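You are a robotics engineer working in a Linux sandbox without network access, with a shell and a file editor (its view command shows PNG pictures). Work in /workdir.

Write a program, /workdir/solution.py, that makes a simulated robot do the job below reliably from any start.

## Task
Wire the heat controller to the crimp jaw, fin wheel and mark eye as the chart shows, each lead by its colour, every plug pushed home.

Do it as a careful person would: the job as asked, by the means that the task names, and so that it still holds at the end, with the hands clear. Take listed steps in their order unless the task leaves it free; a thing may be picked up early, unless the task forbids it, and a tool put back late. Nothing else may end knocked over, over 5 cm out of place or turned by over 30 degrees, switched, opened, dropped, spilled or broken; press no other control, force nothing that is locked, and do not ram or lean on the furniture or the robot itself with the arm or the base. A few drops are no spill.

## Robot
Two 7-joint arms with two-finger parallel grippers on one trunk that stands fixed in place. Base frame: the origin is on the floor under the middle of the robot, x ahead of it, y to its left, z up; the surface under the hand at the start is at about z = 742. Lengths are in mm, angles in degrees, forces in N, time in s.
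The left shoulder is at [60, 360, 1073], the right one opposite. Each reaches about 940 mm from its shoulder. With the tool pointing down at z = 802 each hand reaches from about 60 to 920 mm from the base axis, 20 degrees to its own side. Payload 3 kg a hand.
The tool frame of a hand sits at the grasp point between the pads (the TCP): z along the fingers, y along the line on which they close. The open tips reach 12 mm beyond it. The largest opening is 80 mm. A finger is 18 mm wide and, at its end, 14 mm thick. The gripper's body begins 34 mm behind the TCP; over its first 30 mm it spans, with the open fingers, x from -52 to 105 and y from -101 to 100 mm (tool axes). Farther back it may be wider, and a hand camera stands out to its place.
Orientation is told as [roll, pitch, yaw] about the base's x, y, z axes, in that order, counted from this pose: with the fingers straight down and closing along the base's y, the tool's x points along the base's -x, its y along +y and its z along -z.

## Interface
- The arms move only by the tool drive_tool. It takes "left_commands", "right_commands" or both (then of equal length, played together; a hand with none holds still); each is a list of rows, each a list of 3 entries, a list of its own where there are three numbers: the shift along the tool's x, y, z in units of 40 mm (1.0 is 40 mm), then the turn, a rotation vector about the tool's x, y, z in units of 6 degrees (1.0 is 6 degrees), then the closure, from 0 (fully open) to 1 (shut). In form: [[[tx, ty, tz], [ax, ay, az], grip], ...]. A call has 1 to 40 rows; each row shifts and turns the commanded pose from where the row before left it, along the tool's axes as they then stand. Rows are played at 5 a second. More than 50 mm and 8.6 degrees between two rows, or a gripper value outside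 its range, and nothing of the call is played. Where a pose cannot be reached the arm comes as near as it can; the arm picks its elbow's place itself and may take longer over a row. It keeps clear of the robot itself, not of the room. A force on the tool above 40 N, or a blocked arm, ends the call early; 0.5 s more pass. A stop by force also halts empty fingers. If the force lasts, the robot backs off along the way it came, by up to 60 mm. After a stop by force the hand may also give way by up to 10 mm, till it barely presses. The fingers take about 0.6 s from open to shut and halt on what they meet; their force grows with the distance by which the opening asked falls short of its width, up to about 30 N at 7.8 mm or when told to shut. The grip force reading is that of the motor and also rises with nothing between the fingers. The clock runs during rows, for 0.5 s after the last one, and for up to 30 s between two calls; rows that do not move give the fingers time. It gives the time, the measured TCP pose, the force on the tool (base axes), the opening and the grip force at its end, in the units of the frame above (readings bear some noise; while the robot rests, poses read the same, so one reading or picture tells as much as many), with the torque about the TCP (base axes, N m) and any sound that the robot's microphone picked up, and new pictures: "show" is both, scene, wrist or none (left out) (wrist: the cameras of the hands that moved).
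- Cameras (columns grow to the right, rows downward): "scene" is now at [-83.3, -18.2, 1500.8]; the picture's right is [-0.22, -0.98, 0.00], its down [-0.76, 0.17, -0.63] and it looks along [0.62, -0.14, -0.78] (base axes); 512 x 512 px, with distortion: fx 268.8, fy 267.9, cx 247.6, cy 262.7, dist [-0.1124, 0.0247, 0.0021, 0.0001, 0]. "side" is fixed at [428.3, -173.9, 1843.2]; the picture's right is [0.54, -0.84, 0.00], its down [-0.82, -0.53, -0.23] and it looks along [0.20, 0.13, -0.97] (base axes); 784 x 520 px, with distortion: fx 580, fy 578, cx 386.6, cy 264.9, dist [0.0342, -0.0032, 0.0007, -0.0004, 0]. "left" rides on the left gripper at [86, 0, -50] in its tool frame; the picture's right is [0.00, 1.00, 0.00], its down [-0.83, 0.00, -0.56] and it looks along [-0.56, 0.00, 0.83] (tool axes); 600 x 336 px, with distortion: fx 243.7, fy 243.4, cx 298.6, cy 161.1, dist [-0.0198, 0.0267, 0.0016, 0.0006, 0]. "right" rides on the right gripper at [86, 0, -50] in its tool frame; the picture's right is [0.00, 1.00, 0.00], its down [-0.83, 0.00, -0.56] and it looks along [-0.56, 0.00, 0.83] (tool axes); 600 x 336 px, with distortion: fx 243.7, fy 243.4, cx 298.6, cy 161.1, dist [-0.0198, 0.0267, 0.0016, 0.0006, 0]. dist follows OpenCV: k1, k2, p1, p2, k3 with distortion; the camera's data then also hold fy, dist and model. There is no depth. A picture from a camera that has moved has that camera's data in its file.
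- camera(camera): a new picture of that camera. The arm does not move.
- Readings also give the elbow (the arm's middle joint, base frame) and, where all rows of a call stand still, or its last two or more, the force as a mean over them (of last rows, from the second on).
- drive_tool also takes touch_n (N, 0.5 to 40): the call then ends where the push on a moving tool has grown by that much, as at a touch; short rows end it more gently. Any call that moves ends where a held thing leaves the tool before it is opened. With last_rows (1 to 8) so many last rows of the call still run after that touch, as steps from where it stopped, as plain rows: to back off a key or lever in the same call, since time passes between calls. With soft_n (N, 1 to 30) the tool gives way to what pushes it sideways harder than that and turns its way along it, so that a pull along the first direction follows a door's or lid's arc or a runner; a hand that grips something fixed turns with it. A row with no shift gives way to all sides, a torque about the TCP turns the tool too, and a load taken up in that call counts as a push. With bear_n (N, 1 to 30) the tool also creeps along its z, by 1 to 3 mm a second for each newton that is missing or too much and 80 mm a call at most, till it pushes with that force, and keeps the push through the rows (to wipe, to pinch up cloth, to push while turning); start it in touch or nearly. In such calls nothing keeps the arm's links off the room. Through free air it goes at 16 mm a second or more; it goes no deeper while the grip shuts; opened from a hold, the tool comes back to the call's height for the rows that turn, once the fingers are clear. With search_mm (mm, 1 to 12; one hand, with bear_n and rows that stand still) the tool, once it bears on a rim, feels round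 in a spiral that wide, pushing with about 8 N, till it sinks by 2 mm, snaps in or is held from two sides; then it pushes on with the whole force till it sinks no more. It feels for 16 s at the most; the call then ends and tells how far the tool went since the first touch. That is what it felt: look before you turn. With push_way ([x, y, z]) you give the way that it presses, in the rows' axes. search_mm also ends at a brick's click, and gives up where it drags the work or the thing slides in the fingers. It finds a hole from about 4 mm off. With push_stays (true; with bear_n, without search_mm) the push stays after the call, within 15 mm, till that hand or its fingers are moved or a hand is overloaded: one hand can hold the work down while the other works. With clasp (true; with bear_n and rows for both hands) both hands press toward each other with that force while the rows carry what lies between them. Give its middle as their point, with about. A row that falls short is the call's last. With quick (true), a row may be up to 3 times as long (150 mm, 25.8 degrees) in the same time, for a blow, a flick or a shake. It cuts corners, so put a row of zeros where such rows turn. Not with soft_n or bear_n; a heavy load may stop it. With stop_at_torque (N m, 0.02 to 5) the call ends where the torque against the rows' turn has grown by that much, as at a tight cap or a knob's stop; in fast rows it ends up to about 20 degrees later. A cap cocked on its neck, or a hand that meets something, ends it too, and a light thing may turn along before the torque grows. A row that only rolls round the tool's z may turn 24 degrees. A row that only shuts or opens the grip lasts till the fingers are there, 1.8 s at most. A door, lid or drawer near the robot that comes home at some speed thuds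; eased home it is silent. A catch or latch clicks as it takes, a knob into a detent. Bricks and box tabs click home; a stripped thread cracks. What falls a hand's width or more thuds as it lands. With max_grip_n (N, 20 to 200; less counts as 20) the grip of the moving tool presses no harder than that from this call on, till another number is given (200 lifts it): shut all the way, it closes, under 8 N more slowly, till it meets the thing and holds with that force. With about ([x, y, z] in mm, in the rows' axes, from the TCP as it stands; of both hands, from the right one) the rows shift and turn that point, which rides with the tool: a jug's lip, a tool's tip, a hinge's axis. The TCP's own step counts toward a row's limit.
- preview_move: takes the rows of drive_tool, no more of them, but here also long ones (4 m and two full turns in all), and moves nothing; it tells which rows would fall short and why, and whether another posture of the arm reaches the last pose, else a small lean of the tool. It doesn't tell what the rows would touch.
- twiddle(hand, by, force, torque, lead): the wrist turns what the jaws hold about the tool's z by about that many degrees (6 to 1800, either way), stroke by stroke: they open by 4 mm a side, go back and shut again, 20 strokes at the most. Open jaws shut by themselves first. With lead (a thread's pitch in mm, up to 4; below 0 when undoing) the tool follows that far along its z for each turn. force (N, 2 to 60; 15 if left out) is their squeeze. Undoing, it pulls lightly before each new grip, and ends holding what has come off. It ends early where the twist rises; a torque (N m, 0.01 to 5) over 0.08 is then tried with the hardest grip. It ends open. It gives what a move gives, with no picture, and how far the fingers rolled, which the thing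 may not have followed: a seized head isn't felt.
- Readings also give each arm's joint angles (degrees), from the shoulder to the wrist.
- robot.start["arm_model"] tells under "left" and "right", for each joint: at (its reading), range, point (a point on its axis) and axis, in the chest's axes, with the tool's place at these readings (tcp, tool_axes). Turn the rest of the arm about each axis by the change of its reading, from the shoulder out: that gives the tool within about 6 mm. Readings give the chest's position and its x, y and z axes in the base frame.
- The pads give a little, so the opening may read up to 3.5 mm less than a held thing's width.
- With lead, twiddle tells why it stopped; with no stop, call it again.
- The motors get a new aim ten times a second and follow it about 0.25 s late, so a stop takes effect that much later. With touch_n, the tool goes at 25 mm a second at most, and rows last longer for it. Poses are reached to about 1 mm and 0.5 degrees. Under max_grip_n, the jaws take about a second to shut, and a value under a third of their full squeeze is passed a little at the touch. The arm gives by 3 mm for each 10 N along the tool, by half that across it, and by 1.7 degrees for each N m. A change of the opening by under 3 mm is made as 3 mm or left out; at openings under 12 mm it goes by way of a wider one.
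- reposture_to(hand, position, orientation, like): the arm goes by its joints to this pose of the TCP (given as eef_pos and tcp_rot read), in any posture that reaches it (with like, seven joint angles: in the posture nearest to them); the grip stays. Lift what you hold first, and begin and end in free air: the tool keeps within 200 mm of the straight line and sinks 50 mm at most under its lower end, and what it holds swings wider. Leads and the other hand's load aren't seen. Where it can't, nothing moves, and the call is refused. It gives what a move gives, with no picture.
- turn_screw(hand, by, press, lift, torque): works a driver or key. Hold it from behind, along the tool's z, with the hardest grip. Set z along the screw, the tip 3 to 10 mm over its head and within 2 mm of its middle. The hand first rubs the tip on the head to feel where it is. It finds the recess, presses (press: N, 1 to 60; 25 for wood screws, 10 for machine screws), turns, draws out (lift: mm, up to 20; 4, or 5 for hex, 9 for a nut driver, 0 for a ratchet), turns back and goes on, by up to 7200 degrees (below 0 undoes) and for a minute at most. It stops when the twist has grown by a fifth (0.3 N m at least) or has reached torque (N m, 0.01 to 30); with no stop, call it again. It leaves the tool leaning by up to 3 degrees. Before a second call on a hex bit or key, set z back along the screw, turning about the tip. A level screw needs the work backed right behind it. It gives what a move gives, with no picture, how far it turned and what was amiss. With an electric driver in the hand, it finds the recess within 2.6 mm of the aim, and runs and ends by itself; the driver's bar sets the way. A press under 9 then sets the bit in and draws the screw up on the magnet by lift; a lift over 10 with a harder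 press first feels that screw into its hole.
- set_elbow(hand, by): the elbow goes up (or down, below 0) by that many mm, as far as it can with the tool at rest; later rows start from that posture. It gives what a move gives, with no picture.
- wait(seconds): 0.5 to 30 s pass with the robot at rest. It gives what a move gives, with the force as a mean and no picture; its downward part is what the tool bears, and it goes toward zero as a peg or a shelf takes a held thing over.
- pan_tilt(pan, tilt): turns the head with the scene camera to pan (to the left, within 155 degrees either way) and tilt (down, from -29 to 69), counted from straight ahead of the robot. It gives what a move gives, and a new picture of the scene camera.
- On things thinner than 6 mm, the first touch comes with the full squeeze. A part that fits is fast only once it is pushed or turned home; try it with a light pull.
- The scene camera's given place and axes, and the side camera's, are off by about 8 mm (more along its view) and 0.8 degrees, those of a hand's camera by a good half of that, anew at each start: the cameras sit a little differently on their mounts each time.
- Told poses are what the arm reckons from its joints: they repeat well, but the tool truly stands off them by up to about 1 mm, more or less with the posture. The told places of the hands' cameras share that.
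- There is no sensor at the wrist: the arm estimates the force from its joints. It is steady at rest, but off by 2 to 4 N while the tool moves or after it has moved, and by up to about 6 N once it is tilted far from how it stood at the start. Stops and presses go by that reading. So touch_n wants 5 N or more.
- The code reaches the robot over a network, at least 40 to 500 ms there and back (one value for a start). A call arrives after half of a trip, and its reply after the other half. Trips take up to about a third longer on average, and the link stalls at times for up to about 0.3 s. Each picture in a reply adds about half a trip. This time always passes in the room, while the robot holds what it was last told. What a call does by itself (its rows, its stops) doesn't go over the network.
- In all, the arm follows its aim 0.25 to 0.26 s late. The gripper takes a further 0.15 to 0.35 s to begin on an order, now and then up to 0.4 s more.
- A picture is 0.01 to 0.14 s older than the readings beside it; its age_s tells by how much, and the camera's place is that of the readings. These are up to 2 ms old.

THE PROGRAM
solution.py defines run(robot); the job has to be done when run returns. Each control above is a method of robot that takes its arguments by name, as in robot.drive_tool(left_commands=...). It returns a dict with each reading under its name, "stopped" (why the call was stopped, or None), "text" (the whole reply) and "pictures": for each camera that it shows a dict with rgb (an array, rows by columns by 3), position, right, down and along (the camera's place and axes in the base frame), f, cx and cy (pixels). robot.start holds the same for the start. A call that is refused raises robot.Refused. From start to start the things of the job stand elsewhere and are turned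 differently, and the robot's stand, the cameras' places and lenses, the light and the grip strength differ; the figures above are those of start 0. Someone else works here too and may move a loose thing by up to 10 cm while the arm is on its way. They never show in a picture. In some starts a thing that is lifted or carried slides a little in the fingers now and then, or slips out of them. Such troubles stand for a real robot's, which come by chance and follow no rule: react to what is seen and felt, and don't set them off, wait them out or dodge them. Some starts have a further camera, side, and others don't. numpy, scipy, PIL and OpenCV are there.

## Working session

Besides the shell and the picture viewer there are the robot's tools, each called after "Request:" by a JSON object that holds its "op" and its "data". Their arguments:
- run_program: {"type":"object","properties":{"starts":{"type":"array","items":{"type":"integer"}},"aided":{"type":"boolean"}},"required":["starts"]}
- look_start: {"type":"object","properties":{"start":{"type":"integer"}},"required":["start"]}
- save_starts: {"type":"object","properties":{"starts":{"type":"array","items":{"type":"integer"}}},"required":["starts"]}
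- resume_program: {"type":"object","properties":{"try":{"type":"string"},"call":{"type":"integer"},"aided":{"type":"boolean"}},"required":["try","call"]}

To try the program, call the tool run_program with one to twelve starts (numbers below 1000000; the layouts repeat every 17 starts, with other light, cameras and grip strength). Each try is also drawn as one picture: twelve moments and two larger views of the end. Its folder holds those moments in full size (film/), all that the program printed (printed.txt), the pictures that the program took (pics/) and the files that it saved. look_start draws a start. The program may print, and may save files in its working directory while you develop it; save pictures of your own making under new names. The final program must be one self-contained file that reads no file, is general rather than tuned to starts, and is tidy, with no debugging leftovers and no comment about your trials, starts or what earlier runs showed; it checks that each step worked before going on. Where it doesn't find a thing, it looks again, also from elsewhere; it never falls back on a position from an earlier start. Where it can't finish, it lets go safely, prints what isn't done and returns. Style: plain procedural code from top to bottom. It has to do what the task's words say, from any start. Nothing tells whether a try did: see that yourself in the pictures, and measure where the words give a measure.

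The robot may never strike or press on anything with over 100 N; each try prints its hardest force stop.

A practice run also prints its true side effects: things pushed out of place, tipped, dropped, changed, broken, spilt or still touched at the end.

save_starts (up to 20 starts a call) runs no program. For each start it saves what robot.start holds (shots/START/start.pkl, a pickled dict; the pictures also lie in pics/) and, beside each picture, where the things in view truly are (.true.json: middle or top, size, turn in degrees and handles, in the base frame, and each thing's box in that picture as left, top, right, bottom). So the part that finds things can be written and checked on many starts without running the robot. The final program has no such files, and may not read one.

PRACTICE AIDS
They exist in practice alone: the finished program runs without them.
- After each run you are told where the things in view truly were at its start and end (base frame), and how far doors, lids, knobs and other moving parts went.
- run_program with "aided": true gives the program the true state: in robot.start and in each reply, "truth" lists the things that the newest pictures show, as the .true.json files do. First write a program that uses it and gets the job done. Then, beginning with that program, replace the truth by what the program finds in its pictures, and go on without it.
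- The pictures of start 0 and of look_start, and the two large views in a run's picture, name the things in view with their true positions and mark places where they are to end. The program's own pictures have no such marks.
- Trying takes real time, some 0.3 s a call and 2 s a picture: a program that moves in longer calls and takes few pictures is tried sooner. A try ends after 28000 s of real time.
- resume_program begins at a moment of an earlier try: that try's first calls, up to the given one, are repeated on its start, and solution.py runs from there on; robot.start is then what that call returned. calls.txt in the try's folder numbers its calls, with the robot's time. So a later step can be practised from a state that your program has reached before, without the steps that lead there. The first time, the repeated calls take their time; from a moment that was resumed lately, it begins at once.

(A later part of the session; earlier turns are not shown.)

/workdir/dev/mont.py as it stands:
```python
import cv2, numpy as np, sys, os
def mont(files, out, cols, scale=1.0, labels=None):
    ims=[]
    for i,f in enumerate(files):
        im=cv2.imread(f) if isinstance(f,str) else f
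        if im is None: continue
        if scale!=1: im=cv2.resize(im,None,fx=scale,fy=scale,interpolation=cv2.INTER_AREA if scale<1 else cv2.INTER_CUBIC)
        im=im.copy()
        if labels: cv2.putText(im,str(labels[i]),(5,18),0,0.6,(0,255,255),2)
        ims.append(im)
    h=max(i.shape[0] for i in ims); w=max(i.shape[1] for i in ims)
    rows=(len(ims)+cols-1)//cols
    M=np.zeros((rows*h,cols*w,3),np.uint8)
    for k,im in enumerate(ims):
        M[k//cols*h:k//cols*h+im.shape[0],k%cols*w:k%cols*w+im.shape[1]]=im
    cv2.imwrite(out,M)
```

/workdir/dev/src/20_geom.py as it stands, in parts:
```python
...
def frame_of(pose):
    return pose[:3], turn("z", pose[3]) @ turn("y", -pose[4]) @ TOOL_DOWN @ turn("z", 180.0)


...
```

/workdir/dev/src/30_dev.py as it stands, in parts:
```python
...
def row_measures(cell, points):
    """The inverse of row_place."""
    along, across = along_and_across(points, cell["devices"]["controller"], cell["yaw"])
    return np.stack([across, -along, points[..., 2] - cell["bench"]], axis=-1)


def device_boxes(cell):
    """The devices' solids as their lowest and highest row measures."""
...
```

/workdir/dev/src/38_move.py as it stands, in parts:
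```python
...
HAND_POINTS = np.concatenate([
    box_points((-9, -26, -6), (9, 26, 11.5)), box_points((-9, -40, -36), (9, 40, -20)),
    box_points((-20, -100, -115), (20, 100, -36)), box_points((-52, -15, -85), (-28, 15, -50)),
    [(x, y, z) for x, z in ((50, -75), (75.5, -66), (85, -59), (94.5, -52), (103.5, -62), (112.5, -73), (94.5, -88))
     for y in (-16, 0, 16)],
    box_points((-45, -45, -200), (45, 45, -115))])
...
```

```bash
cd /workdir/dev; cat src/45_plan.py; cat dbg.py; cat rp.py sm.py seg.py
```

```text
# ---------------------------------------------------------------- planning the order

# Here places are complex numbers: to the right along the row of devices, and toward them.
# A lead lies like two stiff legs that meet in a bend. Its state has a bit for each seated end,
# and a move, given as (state, end), seats one more.
LEG = 228.0
BEND_WIDTH = 62.0
MOVES = ((0, 0), (0, 1), (1, 1), (2, 0))
STATES = np.arange(4 ** len(CHART))
LEAD_STATES = STATES[:, None] >> 2 * np.arange(len(CHART)) & 3
BLOCKED_COST = 2.5
SWEPT_COST = 0.7
DRAG_COSTS = np.array([[2.5, 2.5], [0.9, 2.0], [2.0, 0.9], [0.4, 0.4]])
TWIST_COST = 2.0
WEAVE_COST = 2.5
UNWEAVE_GAIN = 12.0
FENCE_COST = 6.0
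SHIFT_COST = 1.4


def flat(cell, points):
    measures = row_measures(cell, points)
    return measures[..., 0] - 1j * measures[..., 1]


def unit(value):
    return value / (abs(value) + 1e-9)


def leg_points(lay):
    """Points on each leg, from the plug's tip to the middle of the bend."""
    ends, heads, bend, share = lay["ends"][:, None], lay["heads"][:, None], lay["bend"], np.linspace(0.0, 1.0, 14)
    beside = bend + BEND_WIDTH * unit(np.sum(ends - bend)) * np.array([[1j], [-1j]])
    cable = ((1 - share) ** 3 * (ends - 28.0 * heads) + 3 * share * (1 - share) ** 2 * (ends - 90.0 * heads)
             + 3 * share ** 2 * (1 - share) * beside + share ** 3 * bend)
    return np.hstack([ends + heads * np.array([26.0, 10.0 + 5j, 10.0 - 5j, -10.0 + 5j, -10.0 - 5j]), cable])


def carry_end(lay, end, goal, seated, give):
    """How a lead lies once one end is brought to a goal, and the points that it sweeps on the way."""
    ends, heads, bend, swept = lay["ends"].copy(), lay["heads"].copy(), lay["bend"], []
    for place in np.linspace(ends[end], goal, 7)[1:]:
        ends[end] = place
        for _ in range(3):
            bend = place + LEG * unit(bend - place)
            miss = (LEG - abs(bend - ends[1 - end])) * unit(bend - ends[1 - end])
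            bend, ends[1 - end] = bend + (1 - give) * miss, ends[1 - end] - give * miss
        swept.append(bend + np.outer(ends - bend, [0.0, 0.15, 0.3, 0.45]))
    if give:
        heads[1 - end] *= unit((ends[1 - end] - bend) / (lay["ends"][1 - end] - lay["bend"])) ** 0.8
    heads[end] = 1j if seated else 1j * unit((goal - bend) / 1j) ** 0.9
    return {"ends": ends, "heads": heads, "bend": bend}, np.ravel(swept[1:])


def hindrance(takes, points, softness):
    """From 0 to 1, how much the points are in the way of taking each plug, given as its place and heading."""
    local = (points - takes[0][:, None]) / takes[1][:, None]
    gaps = np.hypot(np.maximum(np.abs(local.real - 5.0) - 21.0, 0.0), np.maximum(np.abs(local.imag) - 22.0, 0.0))
    return 1.0 - ramp(gaps.min(axis=1, initial=999.0), 0.0, softness)


def strain(lay, end, goal):
    """The cost of bringing an end to a goal past the other leg, or of shoving it back along its own: either twists the lead."""
    spread = (1 - 2 * end) * np.angle((goal - lay["bend"]) / (lay["ends"][1 - end] - lay["bend"]), deg=True)
    return TWIST_COST * (ramp(spread, 10.0, -6.0) + ramp(LEG - abs(goal - lay["bend"]), 40.0, 130.0))


def foresee(cell, lead):
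    """Adds to a lead what each of its moves takes, sweeps and costs, and where it lies in each state."""
    lays, sweeps = {0: lead["lay"]}, []
    for state, end in MOVES:
        give = 0.0 if (state | lead["state"]) >> 1 - end & 1 else 0.05
        lays[state | 1 << end], swept = carry_end(lays[state], end, lead["homes"][end], True, give)
        sweeps.append(swept)
    takes = np.array([(lays[state]["ends"][end], lays[state]["heads"][end]) for state, end in MOVES]).T
    legs = np.array([leg_points(lays[state]) for state in range(4)])
    overhangs = [np.add.outer([lead["homes"][end] + 14j for end in (0, 1) if state >> end & 1], np.arange(-90.0, 91.0, 30.0)).ravel()
                 for state in range(4)]
    points = [np.append(lead["seen"] if state == lead["state"] and len(lead["seen"]) else legs[state], overhangs[state])
              for state in range(4)]
    faces = np.concatenate([np.arange(low[0] - 15.0, high[0] + 25.0, 20.0) - 1j * (high[1] - 6.0) for low, high in device_boxes(cell)])
    own = np.array([hindrance(takes[:, [move]], np.concatenate([legs[state][1 - end, :12], overhangs[state], faces]), 20.0)[0]
                    for move, (state, end) in enumerate(MOVES)])
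    own = np.maximum(own, ramp(100.0 * np.abs(takes[1].real) - 17.0 * takes[1].imag + takes[0].imag, -45.0, -5.0))
    own += ramp(np.abs(np.angle(takes[1] / 1j, deg=True)), 55.0, 115.0)
    own += 0.4 * ramp(np.abs(takes[0][:, None] - flat(cell, SHOULDERS)).min(axis=1), 550.0, 470.0)
    for move, (state, end) in enumerate(MOVES):
        if lead["awkward"][end] and abs(takes[0, move] - lead["lay"]["ends"][end]) < 20.0:
            own[move] = max(own[move], 1.0 if state == lead["state"] else 0.5)
        elif state == lead["state"] and len(lead["seen"]):
            own[move] = 0.0
    own = BLOCKED_COST * own + [strain(lays[state], end, lead["homes"][end]) * (state == 0) for state, end in MOVES]
    return dict(lead, takes=takes, sweeps=sweeps, legs=legs, points=points, own=own)


def drag(lead, before, after, other):
    """What it costs, in each state of another lead, to move a lead's legs: whatever lies on them goes along."""
    gaps = np.abs(before.reshape(-1, 1, 1, 1) - other["legs"]).min(axis=3)
    sideways = np.abs(before[:, :, None] - after[:, None]).min(axis=2)
    shares = ramp(gaps, 36.0, 16.0) * ramp(0.7 * sideways + 0.3 * np.abs(after - before), 20.0, 110.0).reshape(-1, 1, 1)
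    on_top = (np.arange(4)[:, None] & ~other["state"]) >> np.arange(2) & 1 | (other["colour"] in lead["under"])
    return (shares.max(axis=0) * on_top * DRAG_COSTS).sum(axis=1)


def clash(lead, other):
    """What each move of a lead costs on account of another lead, in each of that one's states."""
    costs = np.stack([BLOCKED_COST * hindrance(lead["takes"], points, 8.0 if state == other["state"] else 22.0)
                      for state, points in enumerate(other["points"])], axis=1)
    swept = np.stack([SWEPT_COST * hindrance(other["takes"], points, 10.0) for points in lead["sweeps"]])
    for move, (state, end) in enumerate(MOVES):
        costs[:, state] += swept[:, move]
        costs[move] += drag(lead, lead["legs"][state], lead["legs"][state | 1 << end], other)
    left, right = other["homes"].real
    if left < lead["homes"][0].real and lead["homes"][1].real < right:
        costs[:, 3] += FENCE_COST * ramp(right - left, 150.0, 360.0) ** 3
    return costs


def order_costs(leads, clashes):
    """For each end of each lead: the cost of the whole job if it is seated next and the rest in the best order."""
    steps = np.full((len(leads), 2, len(STATES)), np.inf)
    for index, lead in enumerate(leads):
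        costs = lead["own"][:, None] + sum(clashes[index, other][:, LEAD_STATES[:, other]]
                                           for other in range(len(leads)) if other != index)
        for move, (state, end) in enumerate(MOVES):
            np.copyto(steps[index, end], costs[move], where=LEAD_STATES[:, index] == state)
    after = STATES | 1 << np.arange(2 * len(leads)).reshape(-1, 2, 1)
    rest = np.zeros(len(STATES))
    for _ in range(2 * len(leads)):
        totals = steps + rest[after]
        rest = np.append(totals.min(axis=(0, 1))[:-1], 0.0)
    return totals[..., sum(lead["state"] << 2 * index for index, lead in enumerate(leads))]


def model_lead(cell, overview, colour):
    """A lead as the overview shows it: its left end goes to its left socket. An end that isn't seen counts as done."""
    sockets = sorted(CHART[colour], key=lambda socket: flat(cell, socket_place(cell, socket)).real)
    homes = np.array([flat(cell, socket_place(cell, socket)) - 1j * SEATED_DEPTH for socket in sockets])
    free = [end for end in (0, 1) if sockets[end] not in cell["seated"]]
    found = sorted((plug for plug in overview["plugs"] if plug["colour"] == colour),
                   key=lambda plug: 0.15 * failures_at(cell, colour, plug["place"], "look") - plug["score"])[:len(free)]
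    found.sort(key=lambda plug: flat(cell, plug["place"] - 60.0 * ahead(plug["yaw"])).real)
    plugs, ends, heads, awkward = dict(zip(free, found)), homes.copy(), np.array([1j, 1j]), [False, False]
    alone = {"covered": {colour: overview["covered"][colour]}, "plugs": found}
    for end, plug in plugs.items():
        ends[end], heads[end] = flat(cell, plug["place"]), 1j * np.exp(1j * np.radians(plug["yaw"] - cell["yaw"]))
        awkward[end] = not ready_to_plug(cell, alone, plug, sockets[end])
    seen = flat(cell, overview["covered"][colour][::3])
    spans = np.abs(seen[:, None] - ends)
    bends = np.append(seen[spans.max(axis=1) < LEG + 40.0], np.mean(ends - 0.7 * LEG * heads))
    seen = seen[spans.sum(axis=1) < 2 * LEG + 90.0]
    bend = bends[np.argmax(np.abs(bends[:, None] - ends).min(axis=1))]
    for end in (0, 1, 0, 1):
        bend = ends[end] + LEG * unit(bend - ends[end])
    return {"colour": colour, "sockets": sockets, "homes": homes, "plugs": plugs, "awkward": awkward, "seen": seen,
            "state": sum(1 << end for end in (0, 1) if end not in plugs), "lay": {"ends": ends, "heads": heads, "bend": bend},
            "under": [upper for lower, upper, _ in overview["crossings"] if lower == colour]}


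def weaves_at(cell, leads, crossings, lead, end):
    """The loose plugs whose leg crosses this end's, each with the crossing nearest to the plugs and the cost of passing it.

    To pass over such a plug from below twists the two leads together; to do so from above undoes a twist.
    """
    for other in leads:
        legs = np.array([one["legs"][one["state"]] for one in (lead, other)])
        met = [(flat(cell, place), upper == lead["colour"]) for lower, upper, place in crossings
               if {lower, upper} == {lead["colour"], other["colour"]}
               and np.abs(legs - flat(cell, place)).min(axis=(1, 2)).max() < 45.0]
        if met:
            place, above = min(met, key=lambda each: np.abs(legs[..., 0] - each[0]).min(axis=1).sum())
            own, theirs = np.abs(legs - place).min(axis=2).argmin(axis=1)
            if own == end and theirs in other["plugs"] and not all(on_top for _, on_top in met):
                gain = UNWEAVE_GAIN * ramp(len(cell["shifts"][lead["colour"]]), 4.0, 1.0)
                yield other["lay"]["ends"][theirs], place, -gain if above else WEAVE_COST


def weaving_cost(weaves, start, goal):
    total = 0.0
    for plug, crossing, cost in weaves:
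        before, after = ((np.array([start, goal]) - plug) / unit(plug - crossing)).imag
        total += cost * ramp(-np.sign(before) * after, 0.0, 45.0)
    return total


def shifts_of(cell, leads, clashes, index, end):
    """The spots that a loose plug might be moved to, each with the cost of the whole job by way of it."""
    lead, others = leads[index], [other for other in range(len(leads)) if other != index]
    here, sibling, loose = lead["lay"]["ends"][end], lead["lay"]["ends"][1 - end], 1 - end in lead["plugs"]
    hindered = sum(hindrance(lead["takes"], leads[other]["points"][leads[other]["state"]], 8.0) for other in others)
    tried = flat(cell, np.reshape(cell["shifts"][lead["colour"]], (-1, 3)))
    effort = SHIFT_COST + 0.5 * min(hindered[MOVES.index((lead["state"], end))], 1.0)
    effort += 0.2 * len(tried) + 0.15 * sum(map(len, cell["shifts"].values()))
    for spot in np.add.outer(here.real + np.arange(-240.0, 241.0, 24.0), -1j * np.arange(75.0, 200.0, 28.0)).ravel():
        if abs(spot - sibling) > 380.0 or abs(spot.real) > 470.0 or (spot - sibling).real * (2 * end - 1) < 20.0:
            continue
        lay, swept = carry_end(lead["lay"], end, spot, False, 0.05 * loose)
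        turned = abs(np.angle(lay["heads"][end] / lead["lay"]["heads"][end], deg=True))
        if abs(spot - here) < 40.0 and not (lead["awkward"][end] and turned > 30.0):
            continue
        awkward = [flag and other != end for other, flag in enumerate(lead["awkward"])]
        trial = list(leads)
        trial[index] = foresee(cell, dict(lead, lay=lay, awkward=awkward, seen=[]))
        changed = dict(clashes)
        cost = effort + abs(spot - here) / 400.0 + ramp(-lay["bend"].imag, 320.0, 420.0)
        cost += 0.7 * np.exp(-(np.abs(tried - spot) / 40.0) ** 2).sum() + strain(lead["lay"], end, spot)
        for other in others:
            changed[index, other], changed[other, index] = clash(trial[index], leads[other]), clash(dict(leads[other], under=[lead["colour"]]), trial[index])
            lying = [state == leads[other]["state"] for state, _ in MOVES]
            cost += SWEPT_COST * hindrance(leads[other]["takes"][:, lying], swept, 10.0).sum()
            cost += drag(lead, lead["legs"][lead["state"]], trial[index]["legs"][lead["state"]], leads[other])[leads[other]["state"]]
            cost += 1.5 * hindrance(np.array([[spot], [lay["heads"][end]]]), leads[other]["points"][leads[other]["state"]], 25.0)[0]
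        place = row_place(cell, spot.real, -spot.imag, PLUG_RADIUS)
        yield cost + order_costs(trial, changed).min(), {"place": place, "yaw": cell["yaw"] + 0.6 * np.angle(lay["heads"][end] / 1j, deg=True)}


def choose_move(cell, overview):
    """The plug to deal with next, its socket, and the spot to move it to first if that pays; None if none is seen."""
    leads = [foresee(cell, model_lead(cell, overview, colour)) for colour in COLOURS]
    clashes = {(index, other): clash(lead, leads[other]) for index, lead in enumerate(leads)
               for other in range(len(leads)) if other != index}
    costs = order_costs(leads, clashes)
    ends = [(index, end, plug, lead["sockets"][end]) for index, lead in enumerate(leads) for end, plug in lead["plugs"].items()]
    sight = dict(overview, plugs=[plug for _, _, plug, _ in ends])
    moves = []
    for index, end, plug, socket in ends:
        lead = leads[index]
        weaves, here = list(weaves_at(cell, leads, overview["crossings"], lead, end)), lead["lay"]["ends"][end]
        if ready_to_plug(cell, sight, plug, socket):
            cost = costs[index, end] - 0.05 * bool(lead["state"])
            moves.append((cost + weaving_cost(weaves, here, lead["homes"][end]), plug, socket, None))
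        if weaves or min((move[0] for move in moves), default=np.inf) > SHIFT_COST + 0.2:
            moves += [(cost + weaving_cost(weaves, here, flat(cell, spot["place"])), plug, socket, spot)
                      for cost, spot in shifts_of(cell, leads, clashes, index, end)]
    return min(moves, key=lambda move: move[0])[1:] if moves else None


import pickle, time, functools
_T = open('trace.txt', 'w'); _S = {'n': 0, 'depth': 0, 'cell': None, 'truth': None, 'short': []}
def _f(x):
    if isinstance(x, np.ndarray): return str(np.round(x, 1).tolist()) if x.size < 8 else 'arr'
    if isinstance(x, (float, np.floating)): return f'{x:.2f}'
    if isinstance(x, dict):
        if 'robot' in x: return ''
        if 'covered' in x: return 'sight(' + ' '.join(_f(p) for p in x['plugs'] if p['score'] > 0.8) + ')'
        if 'rgb' in x: return 'view'
        if 'grip' in x: return f"way(d{x['hold']['distance']:.0f} c{x['cost']:.0f} {_f(x['grip'])}->{_f(x['laid'])})"
        if 'colour' in x: return f"{x['colour'][0]}<{x['place'][0]:.0f},{x['place'][1]:.0f},{x['yaw']:.0f};{x['score']:.2f}>"
        return '{' + ','.join(f'{k}:{_f(v)}' for k, v in x.items()) + '}'
    if isinstance(x, (list, tuple)): return '[' + ','.join(_f(v) for v in x) + ']'
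    return str(x)
def _log(*a): print('  ' * _S['depth'], *a, file=_T, flush=True)
def _wrap(name, args=True, short=False):
    f = globals()[name]
    @functools.wraps(f)
    def g(*a, **k):
        _log('>', name, '' if name == 'carry' else ' '.join(_f(x) for x in a if not (isinstance(x, dict) and 'covered' in x or isinstance(x, list) and name == 'look_closely')) if args else ''); _S['depth'] += 1; t = time.process_time()
        try: r = f(*a, **k)
        finally: _S['depth'] -= 1
        _log('<', name, _f(r), f'cpu{time.process_time()-t:.1f}')
        if short: _S['short'].append(f"{name[:2]}:{[x for x in a if isinstance(x, dict) and 'colour' in x][0]['colour'][0]}{a[1][0].upper()}{'+' if r else '-'}")
        return r
    globals()[name] = g
class _Robot:
    def __init__(s, r): s.r = r; s.start = r.start; s.Refused = r.Refused
    def __getattr__(s, name):
        def call(**k):
            _S['n'] += 1
            try: r = getattr(s.r, name)(**k)
            except s.r.Refused as e: _log('#', _S['n'], name, 'REFUSED', str(e)[:200]); raise
            if name == 'preview_move': _log('#', _S['n'], 'preview', r['text'][:260].replace('\n', '|')); return r
            hs = [h for h in HANDS if h + '_commands' in k or k.get('hand') == h]
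            extra = [l[:230] for l in r['text'].split('\n') if not l.startswith(('left_', 'right_', 'right joints', 'left joints', 'chest', 'head ', 'time_s'))]
            _log('#', _S['n'], name[:5], r.get('time_s'), *[f"{h[0]} {np.round(pose_of(told_frame(r, h), 0), 1).tolist()} F{r[h+'_contact_force']} o{r[h+'_opening']} J{np.round(r[h+'_joint angles']).astype(int).tolist()}".replace(', ', ',') for h in hs], *extra)
            for cam, p in (r.get('pictures') or {}).items():
                c = _S['cell'] or {}
                d = dict(p); d['rgb'] = cv2.imencode('.jpg', np.asarray(p['rgb']), [cv2.IMWRITE_JPEG_QUALITY, 95, cv2.IMWRITE_JPEG_SAMPLING_FACTOR, cv2.IMWRITE_JPEG_SAMPLING_FACTOR_444])[1]
                d.update(state={k: v for k, v in r.items() if k not in ('pictures', 'truth')}, cam=cam, n=_S['n'], truth=r.get('truth'), cell={k: v for k, v in c.items() if k not in ('robot', 'reply')})
                pickle.dump(d, open('log.pk', 'ab'))
            if r.get('truth') and len(hs) == 1 and _S['cell'] and _S['cell']['closure'][hs[0]] == 1.0:
                place, axes = told_frame(r, hs[0]); yaw = pose_of((place, axes), 0)[3]
                near = [t for t in r['truth'] if 'plug' in t['name'] and np.linalg.norm(t['centre'] - place) < 30]
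                for t in near: _log('  true in hand', t['name'], _f(np.array([*along_and_across(np.array(t['centre']), place, yaw), t['centre'][2] - place[2]])), 'yaw', round(wrap(t['yaw'] + 90 - yaw)), 'tilt', t.get('tilt'))
            return r
        return call
_note = note_reply
def note_reply(cell, reply):
    _S['cell'] = cell; _note(cell, reply)
for _n in ('find_devices', 'take_posture', 'choose_move', 'feel_home', 'press_again', 'laden_side', 'put_back', 'carry', 'look_closely', 'take', 'lower_fingers', 'held_tip', 'find_socket', 'push_home', 'insert', 'lay_down'): _wrap(_n, args=_n not in ('merge_sights',))
for _n in ('plug_in', 'shift_plug'): _wrap(_n, short=True)
_run = run
def run(robot):
    try: _run(_Robot(robot))
    finally:
        c = _S['cell']; _log(_f({k: c.get(k) for k in ('devices', 'yaw', 'bench', 'felt', 'mount', 'white', 'hue limits')}))
        print(len(c['seated']), 'seated;', ' '.join(_S['short']))
def rp(f,*pairs):
    p='/workdir/dev/'+f; s=open(p).read()
    for a,b in zip(pairs[::2],pairs[1::2]):
        assert s.count(a)==1,(f,s.count(a),a)
        s=s.replace(a,b)
    open(p,'w').write(s)
import sys,re,glob
# compact summary of anything unusual in traces
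for f in sorted(glob.glob(f'/workdir/runs/{sys.argv[1]}/trace.txt')):
    print('==',f.split('/')[-2])
    for i,l in enumerate(open(f)):
        l=l.strip(); 
        m=re.match(r'# (\d+) (\w+)',l)
        if 'REFUSED' in l or 'fall short' in l or 'out of reach' in l: print(i+1,re.sub(r'\(1 is at the shoulder\)|J\[.*?\]|F\[.*?\]|another posture.*','',l)[:170])
        elif m and 'stopped' in l and 'changed by as much' not in l: print(i+1,re.sub(r'J\[.*?\]','',l)[:220])
        elif 'heard' in l and 'heard: snap' not in l: print(i+1,l[:60],l[l.index('heard'):])
        elif re.match(r'< (take None|lower_fingers False|held_tip None|find_socket None|insert False|take_posture False|find_devices False|choose_move None|feel_home|shake_off|put_back|carry False)',l): print(i+1,l[:60])
        elif l.startswith('< take ') and not 12.5<float(l.split()[2])<14.2: print(i+1,l[:20])
        elif l.startswith('< held_tip') and not 32<float(l.split()[2])<37: print(i+1,l[:20])
        elif l.startswith('< look_closely') and 'None]' in l: print(i+1,'look_closely None')
import sys,re
# seg.py run first_call last_call : compact trace
L=open(f'/workdir/runs/{sys.argv[1]}/trace.txt').read().split('\n'); on=False; out=[]
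for l in L:
    m=re.match(r'\s*# (\d+)',l)
    if m: on=int(sys.argv[2])<=int(m.group(1))<=int(sys.argv[3])
    if on:
        l=re.sub(r'stops so far: \d+, the hardest at \d+ N|; the commanded pose.*|\(1 is at the shoulder\)|cpu[\d.]+|the force on the tool|drive ','',l.strip())
        if len(sys.argv)<5: l=re.sub(r'J\[.*?\]','',l)
        if l.startswith('true in hand'): out[-1]+=' T'+l.split('plug')[1].replace(', ',',')
        else: out.append(l[:200])
print('\n'.join(out))
```

```bash
cd /workdir/dev; ls ../runs | tail -20; grep -n "feel_home" ../runs/01[35]*/trace.txt | head -30
```

```text
012_start26
012_start27
012_start31
012_start32
012_start33
013_start24
013_start26
013_start32
013_start35
013_start40
013_start46
014_start24
015_start34
015_start37
015_start39
015_start41
015_start43
015_start47
015_start48
015_start49
../runs/013_start35/trace.txt:112:     > feel_home  left [787.6, 225.0, 787.4, -6.7, 45.0]
../runs/013_start35/trace.txt:115:     < feel_home False cpu0.0
../runs/015_start41/trace.txt:444:     > feel_home  right [723.2, -447.8, 794.2, -6.2, 45.0]
../runs/015_start41/trace.txt:447:     < feel_home True cpu0.0
../runs/015_start41/trace.txt:984:     > feel_home  right [712.4, -550.9, 794.4, -6.2, 45.0]
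../runs/015_start41/trace.txt:987:     < feel_home True cpu0.0
../runs/015_start43/trace.txt:239:     > feel_home  right [707.8, -89.0, 794.5, -7.2, 45.0]
../runs/015_start43/trace.txt:260:     < feel_home False cpu0.0
../runs/015_start43/trace.txt:336:     > feel_home  right [708.6, -88.5, 794.2, -7.2, 45.0]
../runs/015_start43/trace.txt:355:     < feel_home False cpu0.0
../runs/015_start43/trace.txt:1543:     > feel_home  right [695.6, -177.9, 795.4, -7.2, 45.0]
../runs/015_start43/trace.txt:1546:     < feel_home True cpu0.0
```

```bash
cd /workdir/dev; sed -n 195,275p ../runs/015_start43/trace.txt | sed -E 's/J\[[^]]*\]//; s/^ +//; s/stops so far.*//' | cut -c1-260; echo; sed -n 95,125p ../runs/013_start35/trace.txt | sed -E 's/J\[[^]]*\]//; s/^ +//; s/stops so far.*//' | cut -c1-330
```

```text
> take  right g<584,-168,-61;1.34> [580.6, -162.0, 756.3, -60.8, 45.0] 21.00
# 90 drive 276.4 r [581.1,-162.0,782.7,-60.5,45.2] F[-1.1,-0.2,-0.9] o20.6 
# 91 drive 277.6 r [581.1,-161.8,773.4,-60.5,45.3] F[-1.8,-0.7,0.3] o20.6 
> lower_fingers  right [580.6, -161.7, 756.3, -60.4, 45.0] False 1.00
# 92 drive 279.6 r [581.5,-161.5,756.3,-60.5,45.2] F[-0.5,-0.5,1.4] o20.6 
< lower_fingers True cpu0.0
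# 93 drive 280.7 r [581.6,-161.6,756.5,-60.5,45.2] F[-0.5,-0.6,1.3] o13.9 
true in hand green plug [5.0, 0.1, -5.5] yaw 0 tilt 81
# 94 drive 281.6 r [581.6,-161.6,756.5,-60.5,45.2] F[-0.4,-0.5,1.2] o13.9 
true in hand green plug [5.0, 0.1, -5.5] yaw 1 tilt 81
< take 13.90 cpu0.1
> carry 
# 95 drive 292.7 r [661.1,-82.1,794.7,-7.2,45.1] F[-1.3,-0.4,-0.6] o13.9 
true in hand green plug [4.8, -0.7, -5.7] yaw 0 tilt 81
< carry True cpu0.0
> insert  right green [controller,1] 794.50
> held_tip  right view green
< held_tip 34.25 cpu0.0
> find_socket  view [controller,1] [734.9, -91.6, 785.5]
< find_socket [731.9, -91.8, 785.5] cpu0.2
# 96 drive 295.2 r [693.2,-86.5,794.5,-7.2,45.1] F[-1.3,-0.4,-1.1] o13.9 
true in hand green plug [4.7, -1.1, -5.5] yaw 0 tilt 81
> push_home  right [707.8, -89.0, 794.5, -7.2, 45.0] 8.00
# 97 drive 296.7 r [699.3,-88.0,794.5,-7.2,45.1] F[-1.3,-0.5,-2.2] o13.9 
true in hand green plug [4.7, -0.6, -5.5] yaw 0 tilt 81
# 98 drive 297.9 r [702.3,-88.0,795.1,-7.2,45.1] F[-1.3,-0.5,-0.4] o13.9 
true in hand green plug [4.7, -0.6, -5.1] yaw 0 tilt 81
# 99 drive 299.1 r [702.7,-88.0,794.9,-7.2,44.9] F[-7.1,-0.8,-0.1] o13.9 
true in hand green plug [5.3, -0.7, -4.9] yaw 0 tilt 81
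# 100 drive 300.2 r [703.5,-88.3,795.0,-7.2,44.9] F[-10.9,-1.2,0.3] o13.9 
true in hand green plug [4.4, -0.9, -5.0] yaw 0 tilt 81
# 101 drive 301.4 r [705.0,-88.3,794.7,-7.4,44.8] F[-15.1,-3.2,-0.2] o13.9 
true in hand green plug [4.9, -0.9, -5.7] yaw 0 tilt 81
# 102 drive 302.5 r [705.0,-88.2,794.7,-7.5,44.8] F[-22.4,-4.8,-1.2] o13.9 
true in hand green plug [4.9, -0.8, -5.7] yaw 0 tilt 81
# 103 drive 303.6 r [705.0,-88.2,794.7,-7.4,44.6] F[-27.6,-6.2,-0.1] o13.9 
true in hand green plug [4.9, -0.8, -5.7] yaw 0 tilt 81
# 104 drive 304.6 r [705.1,-88.1,794.7,-7.4,44.6] F[-29.8,-6.6,0.2] o13.9 
true in hand green plug [4.8, -0.7, -5.7] yaw 0 tilt 81
# 105 drive 305.6 r [705.1,-88.1,794.6,-7.4,44.5] F[-32.1,-6.9,0.4] o14.1 
true in hand green plug [4.8, -0.7, -5.6] yaw -1 tilt 81
# 106 drive 306.9 r [705.1,-88.2,794.4,-7.2,44.9] F[-4.0,-0.5,-2.3] o14.1 
true in hand green plug [4.8, -0.8, -5.4] yaw 0 tilt 82
< push_home False cpu0.0
> feel_home  right [707.8, -89.0, 794.5, -7.2, 45.0]
# 107 drive 314.6 r [704.9,-88.9,794.0,-6.3,44.8] F[-2.6,-0.8,-2.6] o13.9  the right tool went since the first touch: [0.2, -0.8, -0.3] stopped in row 3 (right hand): it sank and bears again, or is held from two sides; the commanded pose is now the measured on
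true in hand green plug [5.1, -0.5, -5.0] yaw 0 tilt 82
> push_home  right [707.8, -89.0, 794.5, -7.2, 45.0] 2.87
# 108 drive 315.6 r [704.9,-88.6,794.0,-7.1,44.8] F[-1.6,-0.3,-1.2] o13.9 
true in hand green plug [5.0, -1.2, -5.0] yaw 0 tilt 82
# 109 drive 316.7 r [704.9,-88.5,794.1,-7.3,44.6] F[-8.8,-1.3,-0.1] o13.9 
true in hand green plug [5.0, -1.1, -5.1] yaw 0 tilt 82
# 110 drive 317.8 r [705.0,-88.5,794.1,-7.3,44.5] F[-14.9,-4.1,1.0] o13.9 
true in hand green plug [4.9, -1.1, -5.1] yaw 0 tilt 82
# 111 drive 319.0 r [705.5,-88.4,794.0,-7.3,44.3] F[-22.0,-5.1,1.7] o13.9 
true in hand green plug [4.4, -1.0, -5.0] yaw 0 tilt 82
# 112 drive 320.1 r [705.6,-88.3,793.9,-7.4,44.1] F[-26.6,-5.8,2.1] o13.9 
true in hand green plug [4.3, -0.9, -4.9] yaw 0 tilt 82
# 113 drive 321.1 r [705.7,-88.2,793.9,-7.4,43.9] F[-31.4,-6.5,2.4] o13.9 
true in hand green plug [4.2, -0.8, -4.9] yaw 0 tilt 82
# 114 drive 322.0 r [705.8,-88.1,793.8,-7.4,43.8] F[-34.0,-6.9,2.9] o14.1 
true in hand green plug [4.2, -0.6, -4.8] yaw -1 tilt 82
# 115 drive 323.4 r [705.8,-88.1,793.6,-7.4,44.3] F[-4.9,0.2,-2.9] o14.1 
true in hand green plug [4.2, -0.6, -4.6] yaw -1 tilt 83
< push_home False cpu0.0
< feel_home False cpu0.0
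# 116 drive 326.0 r [661.6,-83.0,794.0,-7.3,44.5] F[-0.6,-0.5,-1.6] o13.9 
true in hand green plug [4.4, -0.6, -5.0] yaw 0 tilt 83
< insert False cpu0.3
> put_back  right [580.6, -161.7, 756.3, -60.4, 45.0] 26.00
# 117 drive 333.2 r [580.8,-161.5,841.6,-60.3,45.2] F[-1.4,0.0,-1.1] o13.8 
true in hand green plug [5.0, 0.3, -5.6] yaw 1 tilt 84
> lay_down  right 26.00
# 118 drive 338.3 r [581.3,-161.7,757.5,-60.3,45.0] F[-1.8,-0.2,0.7] o13.8 
true in hand green plug [5.1, -0.2, -5.5] yaw 1 tilt 83
# 119 drive 339.5 r [581.4,-161.7,757.5,-60.3,45.0] F[-1.7,-0.1,0.3] o25.8 
# 120 drive 344.6 r [581.4,-161.8,850.4,-60.3,45.0] F[-1.3,-1.1,-1.2] o25.8 
> laden_side  right
< laden_side [-0.9, -0.5, 0.0] cpu0.0
# 121 drive 350.3 r [559.0,-174.5,763.6,-60.3,45.0] F[-1.7,-0.8,-1.5] o25.8 
# 122 drive 351.7 r [559.0,-174.3,763.6,-60.3,45.0] F[-1.8,-0.7,-1.6] o59.8 

# 47 drive 137.7 l [786.9,223.7,789.2,-6.8,44.3] F[-24.1,2.8,1.4] o13.3 
true in hand red plug [2.0, -0.5, -13.2] yaw 1 tilt 97
# 48 drive 138.6 l [788.2,223.5,789.3,-6.7,44.3] F[-24.1,2.4,1.0] o13.3 
true in hand red plug [0.7, -0.6, -13.3] yaw 1 tilt 96
# 49 drive 139.5 l [789.6,223.5,789.6,-6.7,44.3] F[-24.5,1.9,1.3] o13.3 
true in hand red plug [-0.7, -0.4, -13.6] yaw 1 tilt 96
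# 50 drive 140.4 l [791.4,223.2,789.8,-6.7,44.3] F[-25.6,1.1,2.6] o13.3 
true in hand red plug [-2.5, -0.5, -13.8] yaw 1 tilt 96
# 51 drive 141.3 l [791.9,223.1,789.8,-6.8,44.3] F[-25.6,1.8,2.7] o13.3 
true in hand red plug [-3.0, -0.5, -13.8] yaw 1 tilt 96
# 52 drive 142.2 l [793.3,222.8,789.7,-6.8,44.3] F[-25.2,2.5,4.1] o13.3 
true in hand red plug [-4.4, -0.7, -13.7] yaw 1 tilt 96
# 53 drive 143.1 l [796.1,222.4,790.4,-6.8,44.5] F[-18.7,3.0,3.3] o13.7 
true in hand red plug [-5.1, 0.0, -13.4] yaw 1 tilt 94
# 54 drive 144.2 l [796.0,222.4,790.3,-6.8,44.9] F[-2.2,-1.9,2.0] o13.3 
true in hand red plug [-5.0, -0.0, -13.3] yaw 1 tilt 94
< push_home False cpu0.0
> feel_home  left [787.6, 225.0, 787.4, -6.7, 45.0]
# 55 drive 161.6 l [796.2,223.3,791.3,-6.8,44.9] F[-9.5,1.1,-0.7] o13.3  the left tool went since the first touch: [0.2, 0.6, 1.0]
true in hand red plug [-5.2, -0.1, -13.3] yaw 0 tilt 91
< feel_home False cpu0.0
# 56 drive 164.7 l [739.4,229.5,788.2,-6.4,45.0] F[-0.2,-0.8,-1.9] o13.3 
true in hand red plug [-5.4, 0.1, -13.2] yaw 0 tilt 91
< insert False cpu0.1
> put_back  left [734.3, 389.1, 749.9, 10.4, 45.0] 26.00
# 57 drive 173.7 l [734.1,389.4,834.9,10.1,45.1] F[-1.2,-1.2,-3.7] o13.3 
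true in hand red plug [-6.1, -0.7, -13.9] yaw 0 tilt 92
> lay_down  left 26.00
# 58 drive 179.2 l [735.3,389.3,754.2,10.1,45.1] F[1.5,-1.6,-3.1] o13.3  stopped in row 22 (left hand): the force on the tool changed by as much as was asked; the commanded pose now lies on the row's line, as far along as the tool got
true in hand red plug [-6.4, 0.2, -13.2] yaw 0 tilt 90
# 59 drive 180.5 l [734.2,389.1,754.3,10.1,45.1] F[0.9,-0.7,-2.7] o26.2 
```

```bash
cd /workdir/dev; sed -n 300,372p ../runs/015_start43/trace.txt | sed -E 's/J\[[^]]*\]//; s/^ +//; s/stops so far.*//; s/true in hand green plug/T/' | cut -c1-200
```

```text
# 134 drive 392.9 r [565.1,-167.5,756.0,-82.5,45.2] F[-0.4,-0.5,0.1] o14.2 
T [4.6, -0.3, -3.0] yaw -1 tilt 83
# 135 drive 393.9 r [565.1,-167.6,756.0,-82.5,45.2] F[-0.6,-0.5,0.0] o14.2 
T [4.5, -0.3, -3.0] yaw -1 tilt 83
< take 14.20 cpu0.1
> carry 
# 136 drive 405.6 r [661.3,-82.7,792.9,-7.4,45.0] F[-0.5,-0.1,-1.8] o14.2 
T [4.6, -1.3, -2.9] yaw -1 tilt 83
< carry True cpu0.0
> insert  right green [controller,1] 794.00
> held_tip  right view green
< held_tip 34.00 cpu0.0
> find_socket  view [controller,1] [734.9, -91.6, 785.0]
< find_socket [732.4, -91.8, 785.0] cpu0.2
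# 137 drive 408.1 r [694.3,-87.5,793.7,-7.4,45.0] F[-1.3,-1.5,-1.3] o14.2 
T [4.6, -1.1, -2.7] yaw -1 tilt 83
> push_home  right [708.6, -88.5, 794.2, -7.2, 45.0] 8.00
# 138 drive 409.6 r [700.7,-88.1,793.1,-7.4,44.9] F[-3.1,-0.2,-2.6] o14.2 
T [4.3, -0.6, -3.1] yaw -1 tilt 83
# 139 drive 410.9 r [700.9,-88.0,793.0,-7.4,44.7] F[-9.1,-0.6,-4.1] o14.2 
T [5.1, -0.7, -3.0] yaw -1 tilt 83
# 140 drive 412.0 r [703.1,-88.0,792.9,-7.4,44.7] F[-10.5,-1.5,-3.8] o14.4 
T [4.9, -0.6, -2.9] yaw 0 tilt 81
# 141 drive 413.1 r [704.0,-88.1,793.2,-7.4,44.6] F[-14.6,-1.7,-4.6] o14.4 
T [4.9, -0.7, -3.2] yaw -1 tilt 81
# 142 drive 414.3 r [705.2,-88.0,793.2,-7.4,44.6] F[-19.7,-2.8,-3.8] o14.4 
T [4.8, -0.6, -3.2] yaw -1 tilt 81
# 143 drive 415.4 r [705.3,-88.0,793.2,-7.4,44.6] F[-26.2,-5.6,-3.1] o14.4 
T [4.7, -0.6, -3.2] yaw -1 tilt 81
# 144 drive 416.4 r [705.3,-87.8,793.2,-7.4,44.6] F[-29.1,-6.0,-3.1] o14.4 
T [4.7, -0.4, -3.2] yaw -1 tilt 81
# 145 drive 417.3 r [705.4,-87.8,793.2,-7.4,44.6] F[-31.3,-6.4,-2.8] o14.4 
T [4.5, -1.4, -3.2] yaw -1 tilt 81
# 146 drive 418.6 r [705.4,-87.7,793.1,-7.5,44.7] F[-7.3,-0.1,-4.8] o14.4 
T [4.5, -1.3, -3.1] yaw -1 tilt 81
< push_home False cpu0.0
> feel_home  right [708.6, -88.5, 794.2, -7.2, 45.0]
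# 147 drive 424.4 r [709.3,-88.5,789.8,-8.1,45.9] F[1.6,0.6,-3.9] o14.2  the right tool went since the first touch: [4.1, -0.7, -3.2] stopped in row 3 (right hand): it sank and bears again, or is held
T [3.6, -1.0, -2.8] yaw 0 tilt 87
> push_home  right [708.6, -88.5, 794.2, -7.2, 45.0] -0.69
# 148 drive 425.7 r [709.3,-88.9,790.1,-7.2,45.2] F[2.8,2.0,-10.6] o14.1 
T [3.6, -1.4, -3.1] yaw 0 tilt 86
# 149 drive 426.9 r [709.3,-88.9,790.1,-7.1,45.1] F[-6.9,-2.6,-11.9] o14.1 
T [3.6, -1.4, -3.1] yaw 0 tilt 86
# 150 drive 428.0 r [709.3,-88.9,790.1,-7.2,45.0] F[-11.7,-3.1,-11.4] o14.1 
T [3.6, -1.4, -3.1] yaw 0 tilt 86
# 151 drive 429.2 r [709.3,-88.8,790.1,-7.2,44.9] F[-19.1,-4.2,-10.9] o14.1 
T [3.6, -1.3, -3.1] yaw 0 tilt 86
# 152 drive 430.4 r [709.4,-88.8,790.1,-7.2,44.8] F[-23.8,-4.8,-10.3] o14.1 
T [3.5, -1.2, -3.1] yaw 0 tilt 86
# 153 drive 431.4 r [709.5,-88.7,790.1,-7.3,44.6] F[-30.2,-7.5,-9.6] o14.1 
T [3.4, -1.1, -3.1] yaw 0 tilt 86
# 154 drive 432.7 r [709.5,-88.8,790.1,-7.2,44.6] F[-3.6,0.2,-13.4] o14.1 
T [3.4, -1.2, -3.1] yaw 0 tilt 86
< push_home False cpu0.0
< feel_home False cpu0.0
# 155 drive 434.1 r [709.3,-89.0,790.3,-7.4,45.3] F[-1.6,-0.4,-8.0] o13.9  stopped in row 3 (right hand): the force on the tool changed by as much as was asked; the commanded pose now lies on the row'
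T [3.7, -0.5, -3.3] yaw 0 tilt 86
< insert False cpu0.3
> put_back  right [564.7, -167.2, 756.3, -82.6, 45.0] 26.00
# 156 drive 435.4 r [709.3,-89.0,790.2,-7.5,45.2] F[-3.5,-1.7,-2.6] o13.9  stopped in row 2 (right hand): the force on the tool changed by as much as was asked; the commanded pose now lies on the row'
T [3.7, -0.5, -3.2] yaw 0 tilt 87
> lay_down  right 26.00
# 157 drive 436.7 r [709.2,-88.9,789.7,-7.5,45.2] F[-2.5,0.5,-4.4] o13.9  stopped in row 3 (right hand): the force on the tool changed by as much as was asked; the commanded pose now lies on the row's
T [3.6, -1.4, -2.7] yaw 1 tilt 88
# 158 drive 438.0 r [709.3,-88.9,789.8,-7.5,45.2] F[-1.8,0.0,-0.8] o25.9 
# 159 drive 442.0 r [694.2,-87.0,851.0,-7.6,45.2] F[-1.6,-1.1,-1.2] o25.9 
> laden_side  right
< laden_side None cpu0.0
< lay_down None cpu0.0
< put_back None cpu0.0
< plug_in False cpu0.4
# 160 drive 448.3 r [624.7,-78.4,956.6,-7.5,45.2] F[-1.0,-0.6,-1.5] o25.9 
```

```bash
cd /workdir/dev; grep -n "carry False" -B8 -A3 ../runs/015_start49/trace.txt | sed -E 's/ +/ /g; s/stops so far.*//; s/true in hand/T/; s/the force on the tool changed.*/TOUCH/' | cut -c1-220; tail -1 ../runs/015_start49/trace.txt | cut -c1-400
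```

```text
638- # 284 drive 755.7 l [790.2,332.3,750.5,-22.2,44.9] F[0.8,-1.1,1.2] o13.6 J[-50,84,54,87,-115,12,-139]
639- T red plug [7.5, 0.5, -9.5] yaw 0 tilt 90
640- < take 13.60 cpu0.1
641- > carry 
642- # 285 drive 762.4 l [778.2,289.3,835.2,-19.6,44.8] F[0.4,-0.4,-0.3] o13.6 J[-51,72,58,98,-116,19,-127] stopped in row 14 (left hand): TOUCH
643- T red plug [8.1, -0.5, -9.2] yaw 2 tilt 90
644- # 286 drive 764.9 l [791.1,331.6,834.7,-20.2,44.8] F[-0.4,-1.1,-1.1] o13.6 J[-52,72,57,95,-106,15,-138]
645- T red plug [7.4, 0.1, -9.7] yaw 2 tilt 90
646: < carry False cpu0.0
647- > put_back left [790.3, 332.0, 750.4, -22.1, 45.0] 26.00
648- # 287 drive 766.0 l [791.2,331.7,834.8,-22.7,45.3] F[0.0,-0.8,-0.9] o13.6 J[-52,73,56,95,-103,13,-143]
649- T red plug [7.3, -0.1, -9.8] yaw 2 tilt 91
--
681- # 303 drive 807.4 l [792.1,329.4,749.8,-14.8,45.1] F[1.0,-0.9,-0.3] o13.6 J[-50,83,56,88,-126,18,-122]
682- T red plug [7.0, -0.4, -8.8] yaw 0 tilt 90
683- < take 13.60 cpu0.1
684- > carry 
685- # 304 drive 814.2 l [779.1,285.3,835.1,-13.0,45.3] F[-0.2,0.6,-0.7] o14.0 J[-51,72,60,99,-123,25,-115] stopped in row 15 (left hand): TOUCH
686- T red plug [7.0, -0.3, -8.1] yaw 2 tilt 90
687- # 305 drive 816.7 l [791.8,327.1,835.0,-13.5,45.2] F[0.9,-2.5,-0.5] o14.0 J[-52,72,59,96,-118,21,-122]
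688- T red plug [7.3, -0.6, -8.0] yaw 2 tilt 90
689: < carry False cpu0.0
690- > put_back left [791.9, 329.4, 750.4, -15.0, 45.0] 26.00
691- # 306 drive 817.8 l [792.5,328.4,835.5,-15.5,44.8] F[-0.8,-1.0,-0.8] o14.0 J[-52,72,58,96,-114,19,-127]
692- T red plug [6.6, -0.4, -8.5] yaw 2 tilt 90
--
875- # 388 drive 1041.4 r [622.7,-288.0,748.9,-50.3,35.2] F[0.8,0.4,2.5] o15.4 J[-54,81,70,123,-124,87,-55]
876- < lower_fingers True cpu0.0
877- # 389 drive 1042.7 r [622.7,-288.1,748.9,-50.3,35.2] F[1.0,0.2,1.9] o3.1 J[-54,81,70,123,-124,87,-55]
878- # 390 drive 1043.5 r [622.7,-288.1,748.9,-50.3,35.2] F[1.2,0.2,1.7] o3.1 J[-54,81,70,123,-124,87,-55]
879- < take 3.10 cpu0.1
880- > carry 
881- # 391 drive 1051.0 r [565.4,-319.7,831.9,-43.5,35.2] F[6.3,1.0,-3.4] o3.1 J[-71,73,80,141,-120,86,-62] stopped in row 17 (right hand): TOUCH
882- # 392 drive 1053.5 r [601.7,-296.5,833.9,-43.0,35.2] F[-0.2,-1.7,0.9] o3.1 J[-64,75,79,134,-119,86,-63]
883: < carry False cpu0.0
884- > put_back right [623.6, -287.2, 749.5, -50.3, 35.0] 42.00
885- > lay_down right 42.00
886- # 393 drive 1058.4 r [600.5,-296.1,751.1,-43.0,35.3] F[1.3,-1.6,1.1] o3.1 J[-59,79,69,130,-127,83,-59]
 {devices:{controller:[764.4, -60.3, 777.9],crimp jaw:[795.7, 210.3, 778.6],fin wheel:[729.0, -292.4, 778.8],mark eye:[706.7, -420.8, 779.4]},yaw:-7.85,bench:734.36,felt:{right:734.20,left:734.52},mount:{right:[5.0, 0.6, -5.6],left:[4.7, -3.2, 4.4]},white:{left:[52.0, 52.79999923706055, 53.599998474121094],right:[52.79999923706055, 49.599998474121094, 50.79999923706055]},hue limits:[[6.5, 8.600000
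```

```bash
cd /workdir/dev; cat ld.py; cat pics.py; cat > q1.py <<'E'
from ld import *
import pickle
def load(run):
    out=[]; f=open(f'/workdir/runs/{run}/log.pk','rb')
    while True:
        try: out.append(pickle.load(f))
        except Exception: break
    return out
L=load('015_start49')
d=[d for d in L if d['n']<=285][-1]; cell=d['cell']; print(d['n'])
for pose in ([778.2,289.3,835.2,-19.6,44.8],[779.1,285.3,835.1,-13.0,45.3],[776,279,835.1,-13.0,45.3]):
    place,axes=frame_of(np.array(pose))
    pts=row_measures(cell,place+HAND_POINTS@axes.T)[:,None]
    boxes=device_boxes(cell)
    g=np.maximum(boxes[:,0]-pts,pts-boxes[:,1]).max(axis=2)
    i,j=np.unravel_index(g.argmin(),g.shape); print(g.min(),HAND_POINTS[i],pts[i],boxes[j].round(),row_measures(cell,place))
E
python q1.py
```

```text
import glob,pickle,numpy as np,cv2,json,time
from mont import mont
np.set_printoptions(linewidth=200,suppress=True,precision=2)
for f in sorted(glob.glob('/workdir/dev/src/*.py')): exec(compile(open(f).read(),f,'exec'))
def reply_of(d):
    r=dict(d['state']); r['pictures']={d['cam']:d}; return r
def load(path):
    out=[]; f=open(path,'rb')
    while True:
        try: out.append(pickle.load(f))
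        except EOFError: return out
def u8(x,g=1.0): return np.ascontiguousarray((255*(np.clip(x,0,255)/255.)**g).astype('u1')[:,:,::-1])
import sys
from ld import *
def shots(run):
    L=load(f'../runs/{run}/log.pk')
    for d in L:
        d['rgb']=cv2.imdecode(d['rgb'],1); c=d['cell']
        if 'colours' in c: c['white']={h:v[0] for h,v in c['colours'].items()}
    for d in L: d['cell'].setdefault('hue limits',L[-1]['cell'].get('hue limits'))
    return L
if __name__=='__main__':
    L=shots(sys.argv[1]); want=sys.argv[2:]
    S=[d for d in L if str(d['n']) in want or f"{d['n']}{d['cam'][0]}" in want]
    mont([u8(d['rgb'],0.8) for d in S],'m1.png',3 if len(S)!=4 and len(S)>2 else 2,labels=[f"{d['n']}{d['cam'][0]}" for d in S])
280
13.909741296198135 [ 9.   0.  11.5] [[-345.28   19.89   99.02]] [[-336.  -74.    0.]
 [-208.    6.  101.]] [-348.23   34.08  100.84]
12.211619113800197 [ 9.   0.  11.5] [[-343.09   18.2    99.05]] [[-336.  -74.    0.]
 [-208.    6.  101.]] [-344.39   32.64  100.74]
13.254771332257032 [  9.  -13.   11.5] [[-349.37   19.24   99.05]] [[-336.  -74.    0.]
 [-208.    6.  101.]] [-337.73   34.85  100.74]
```

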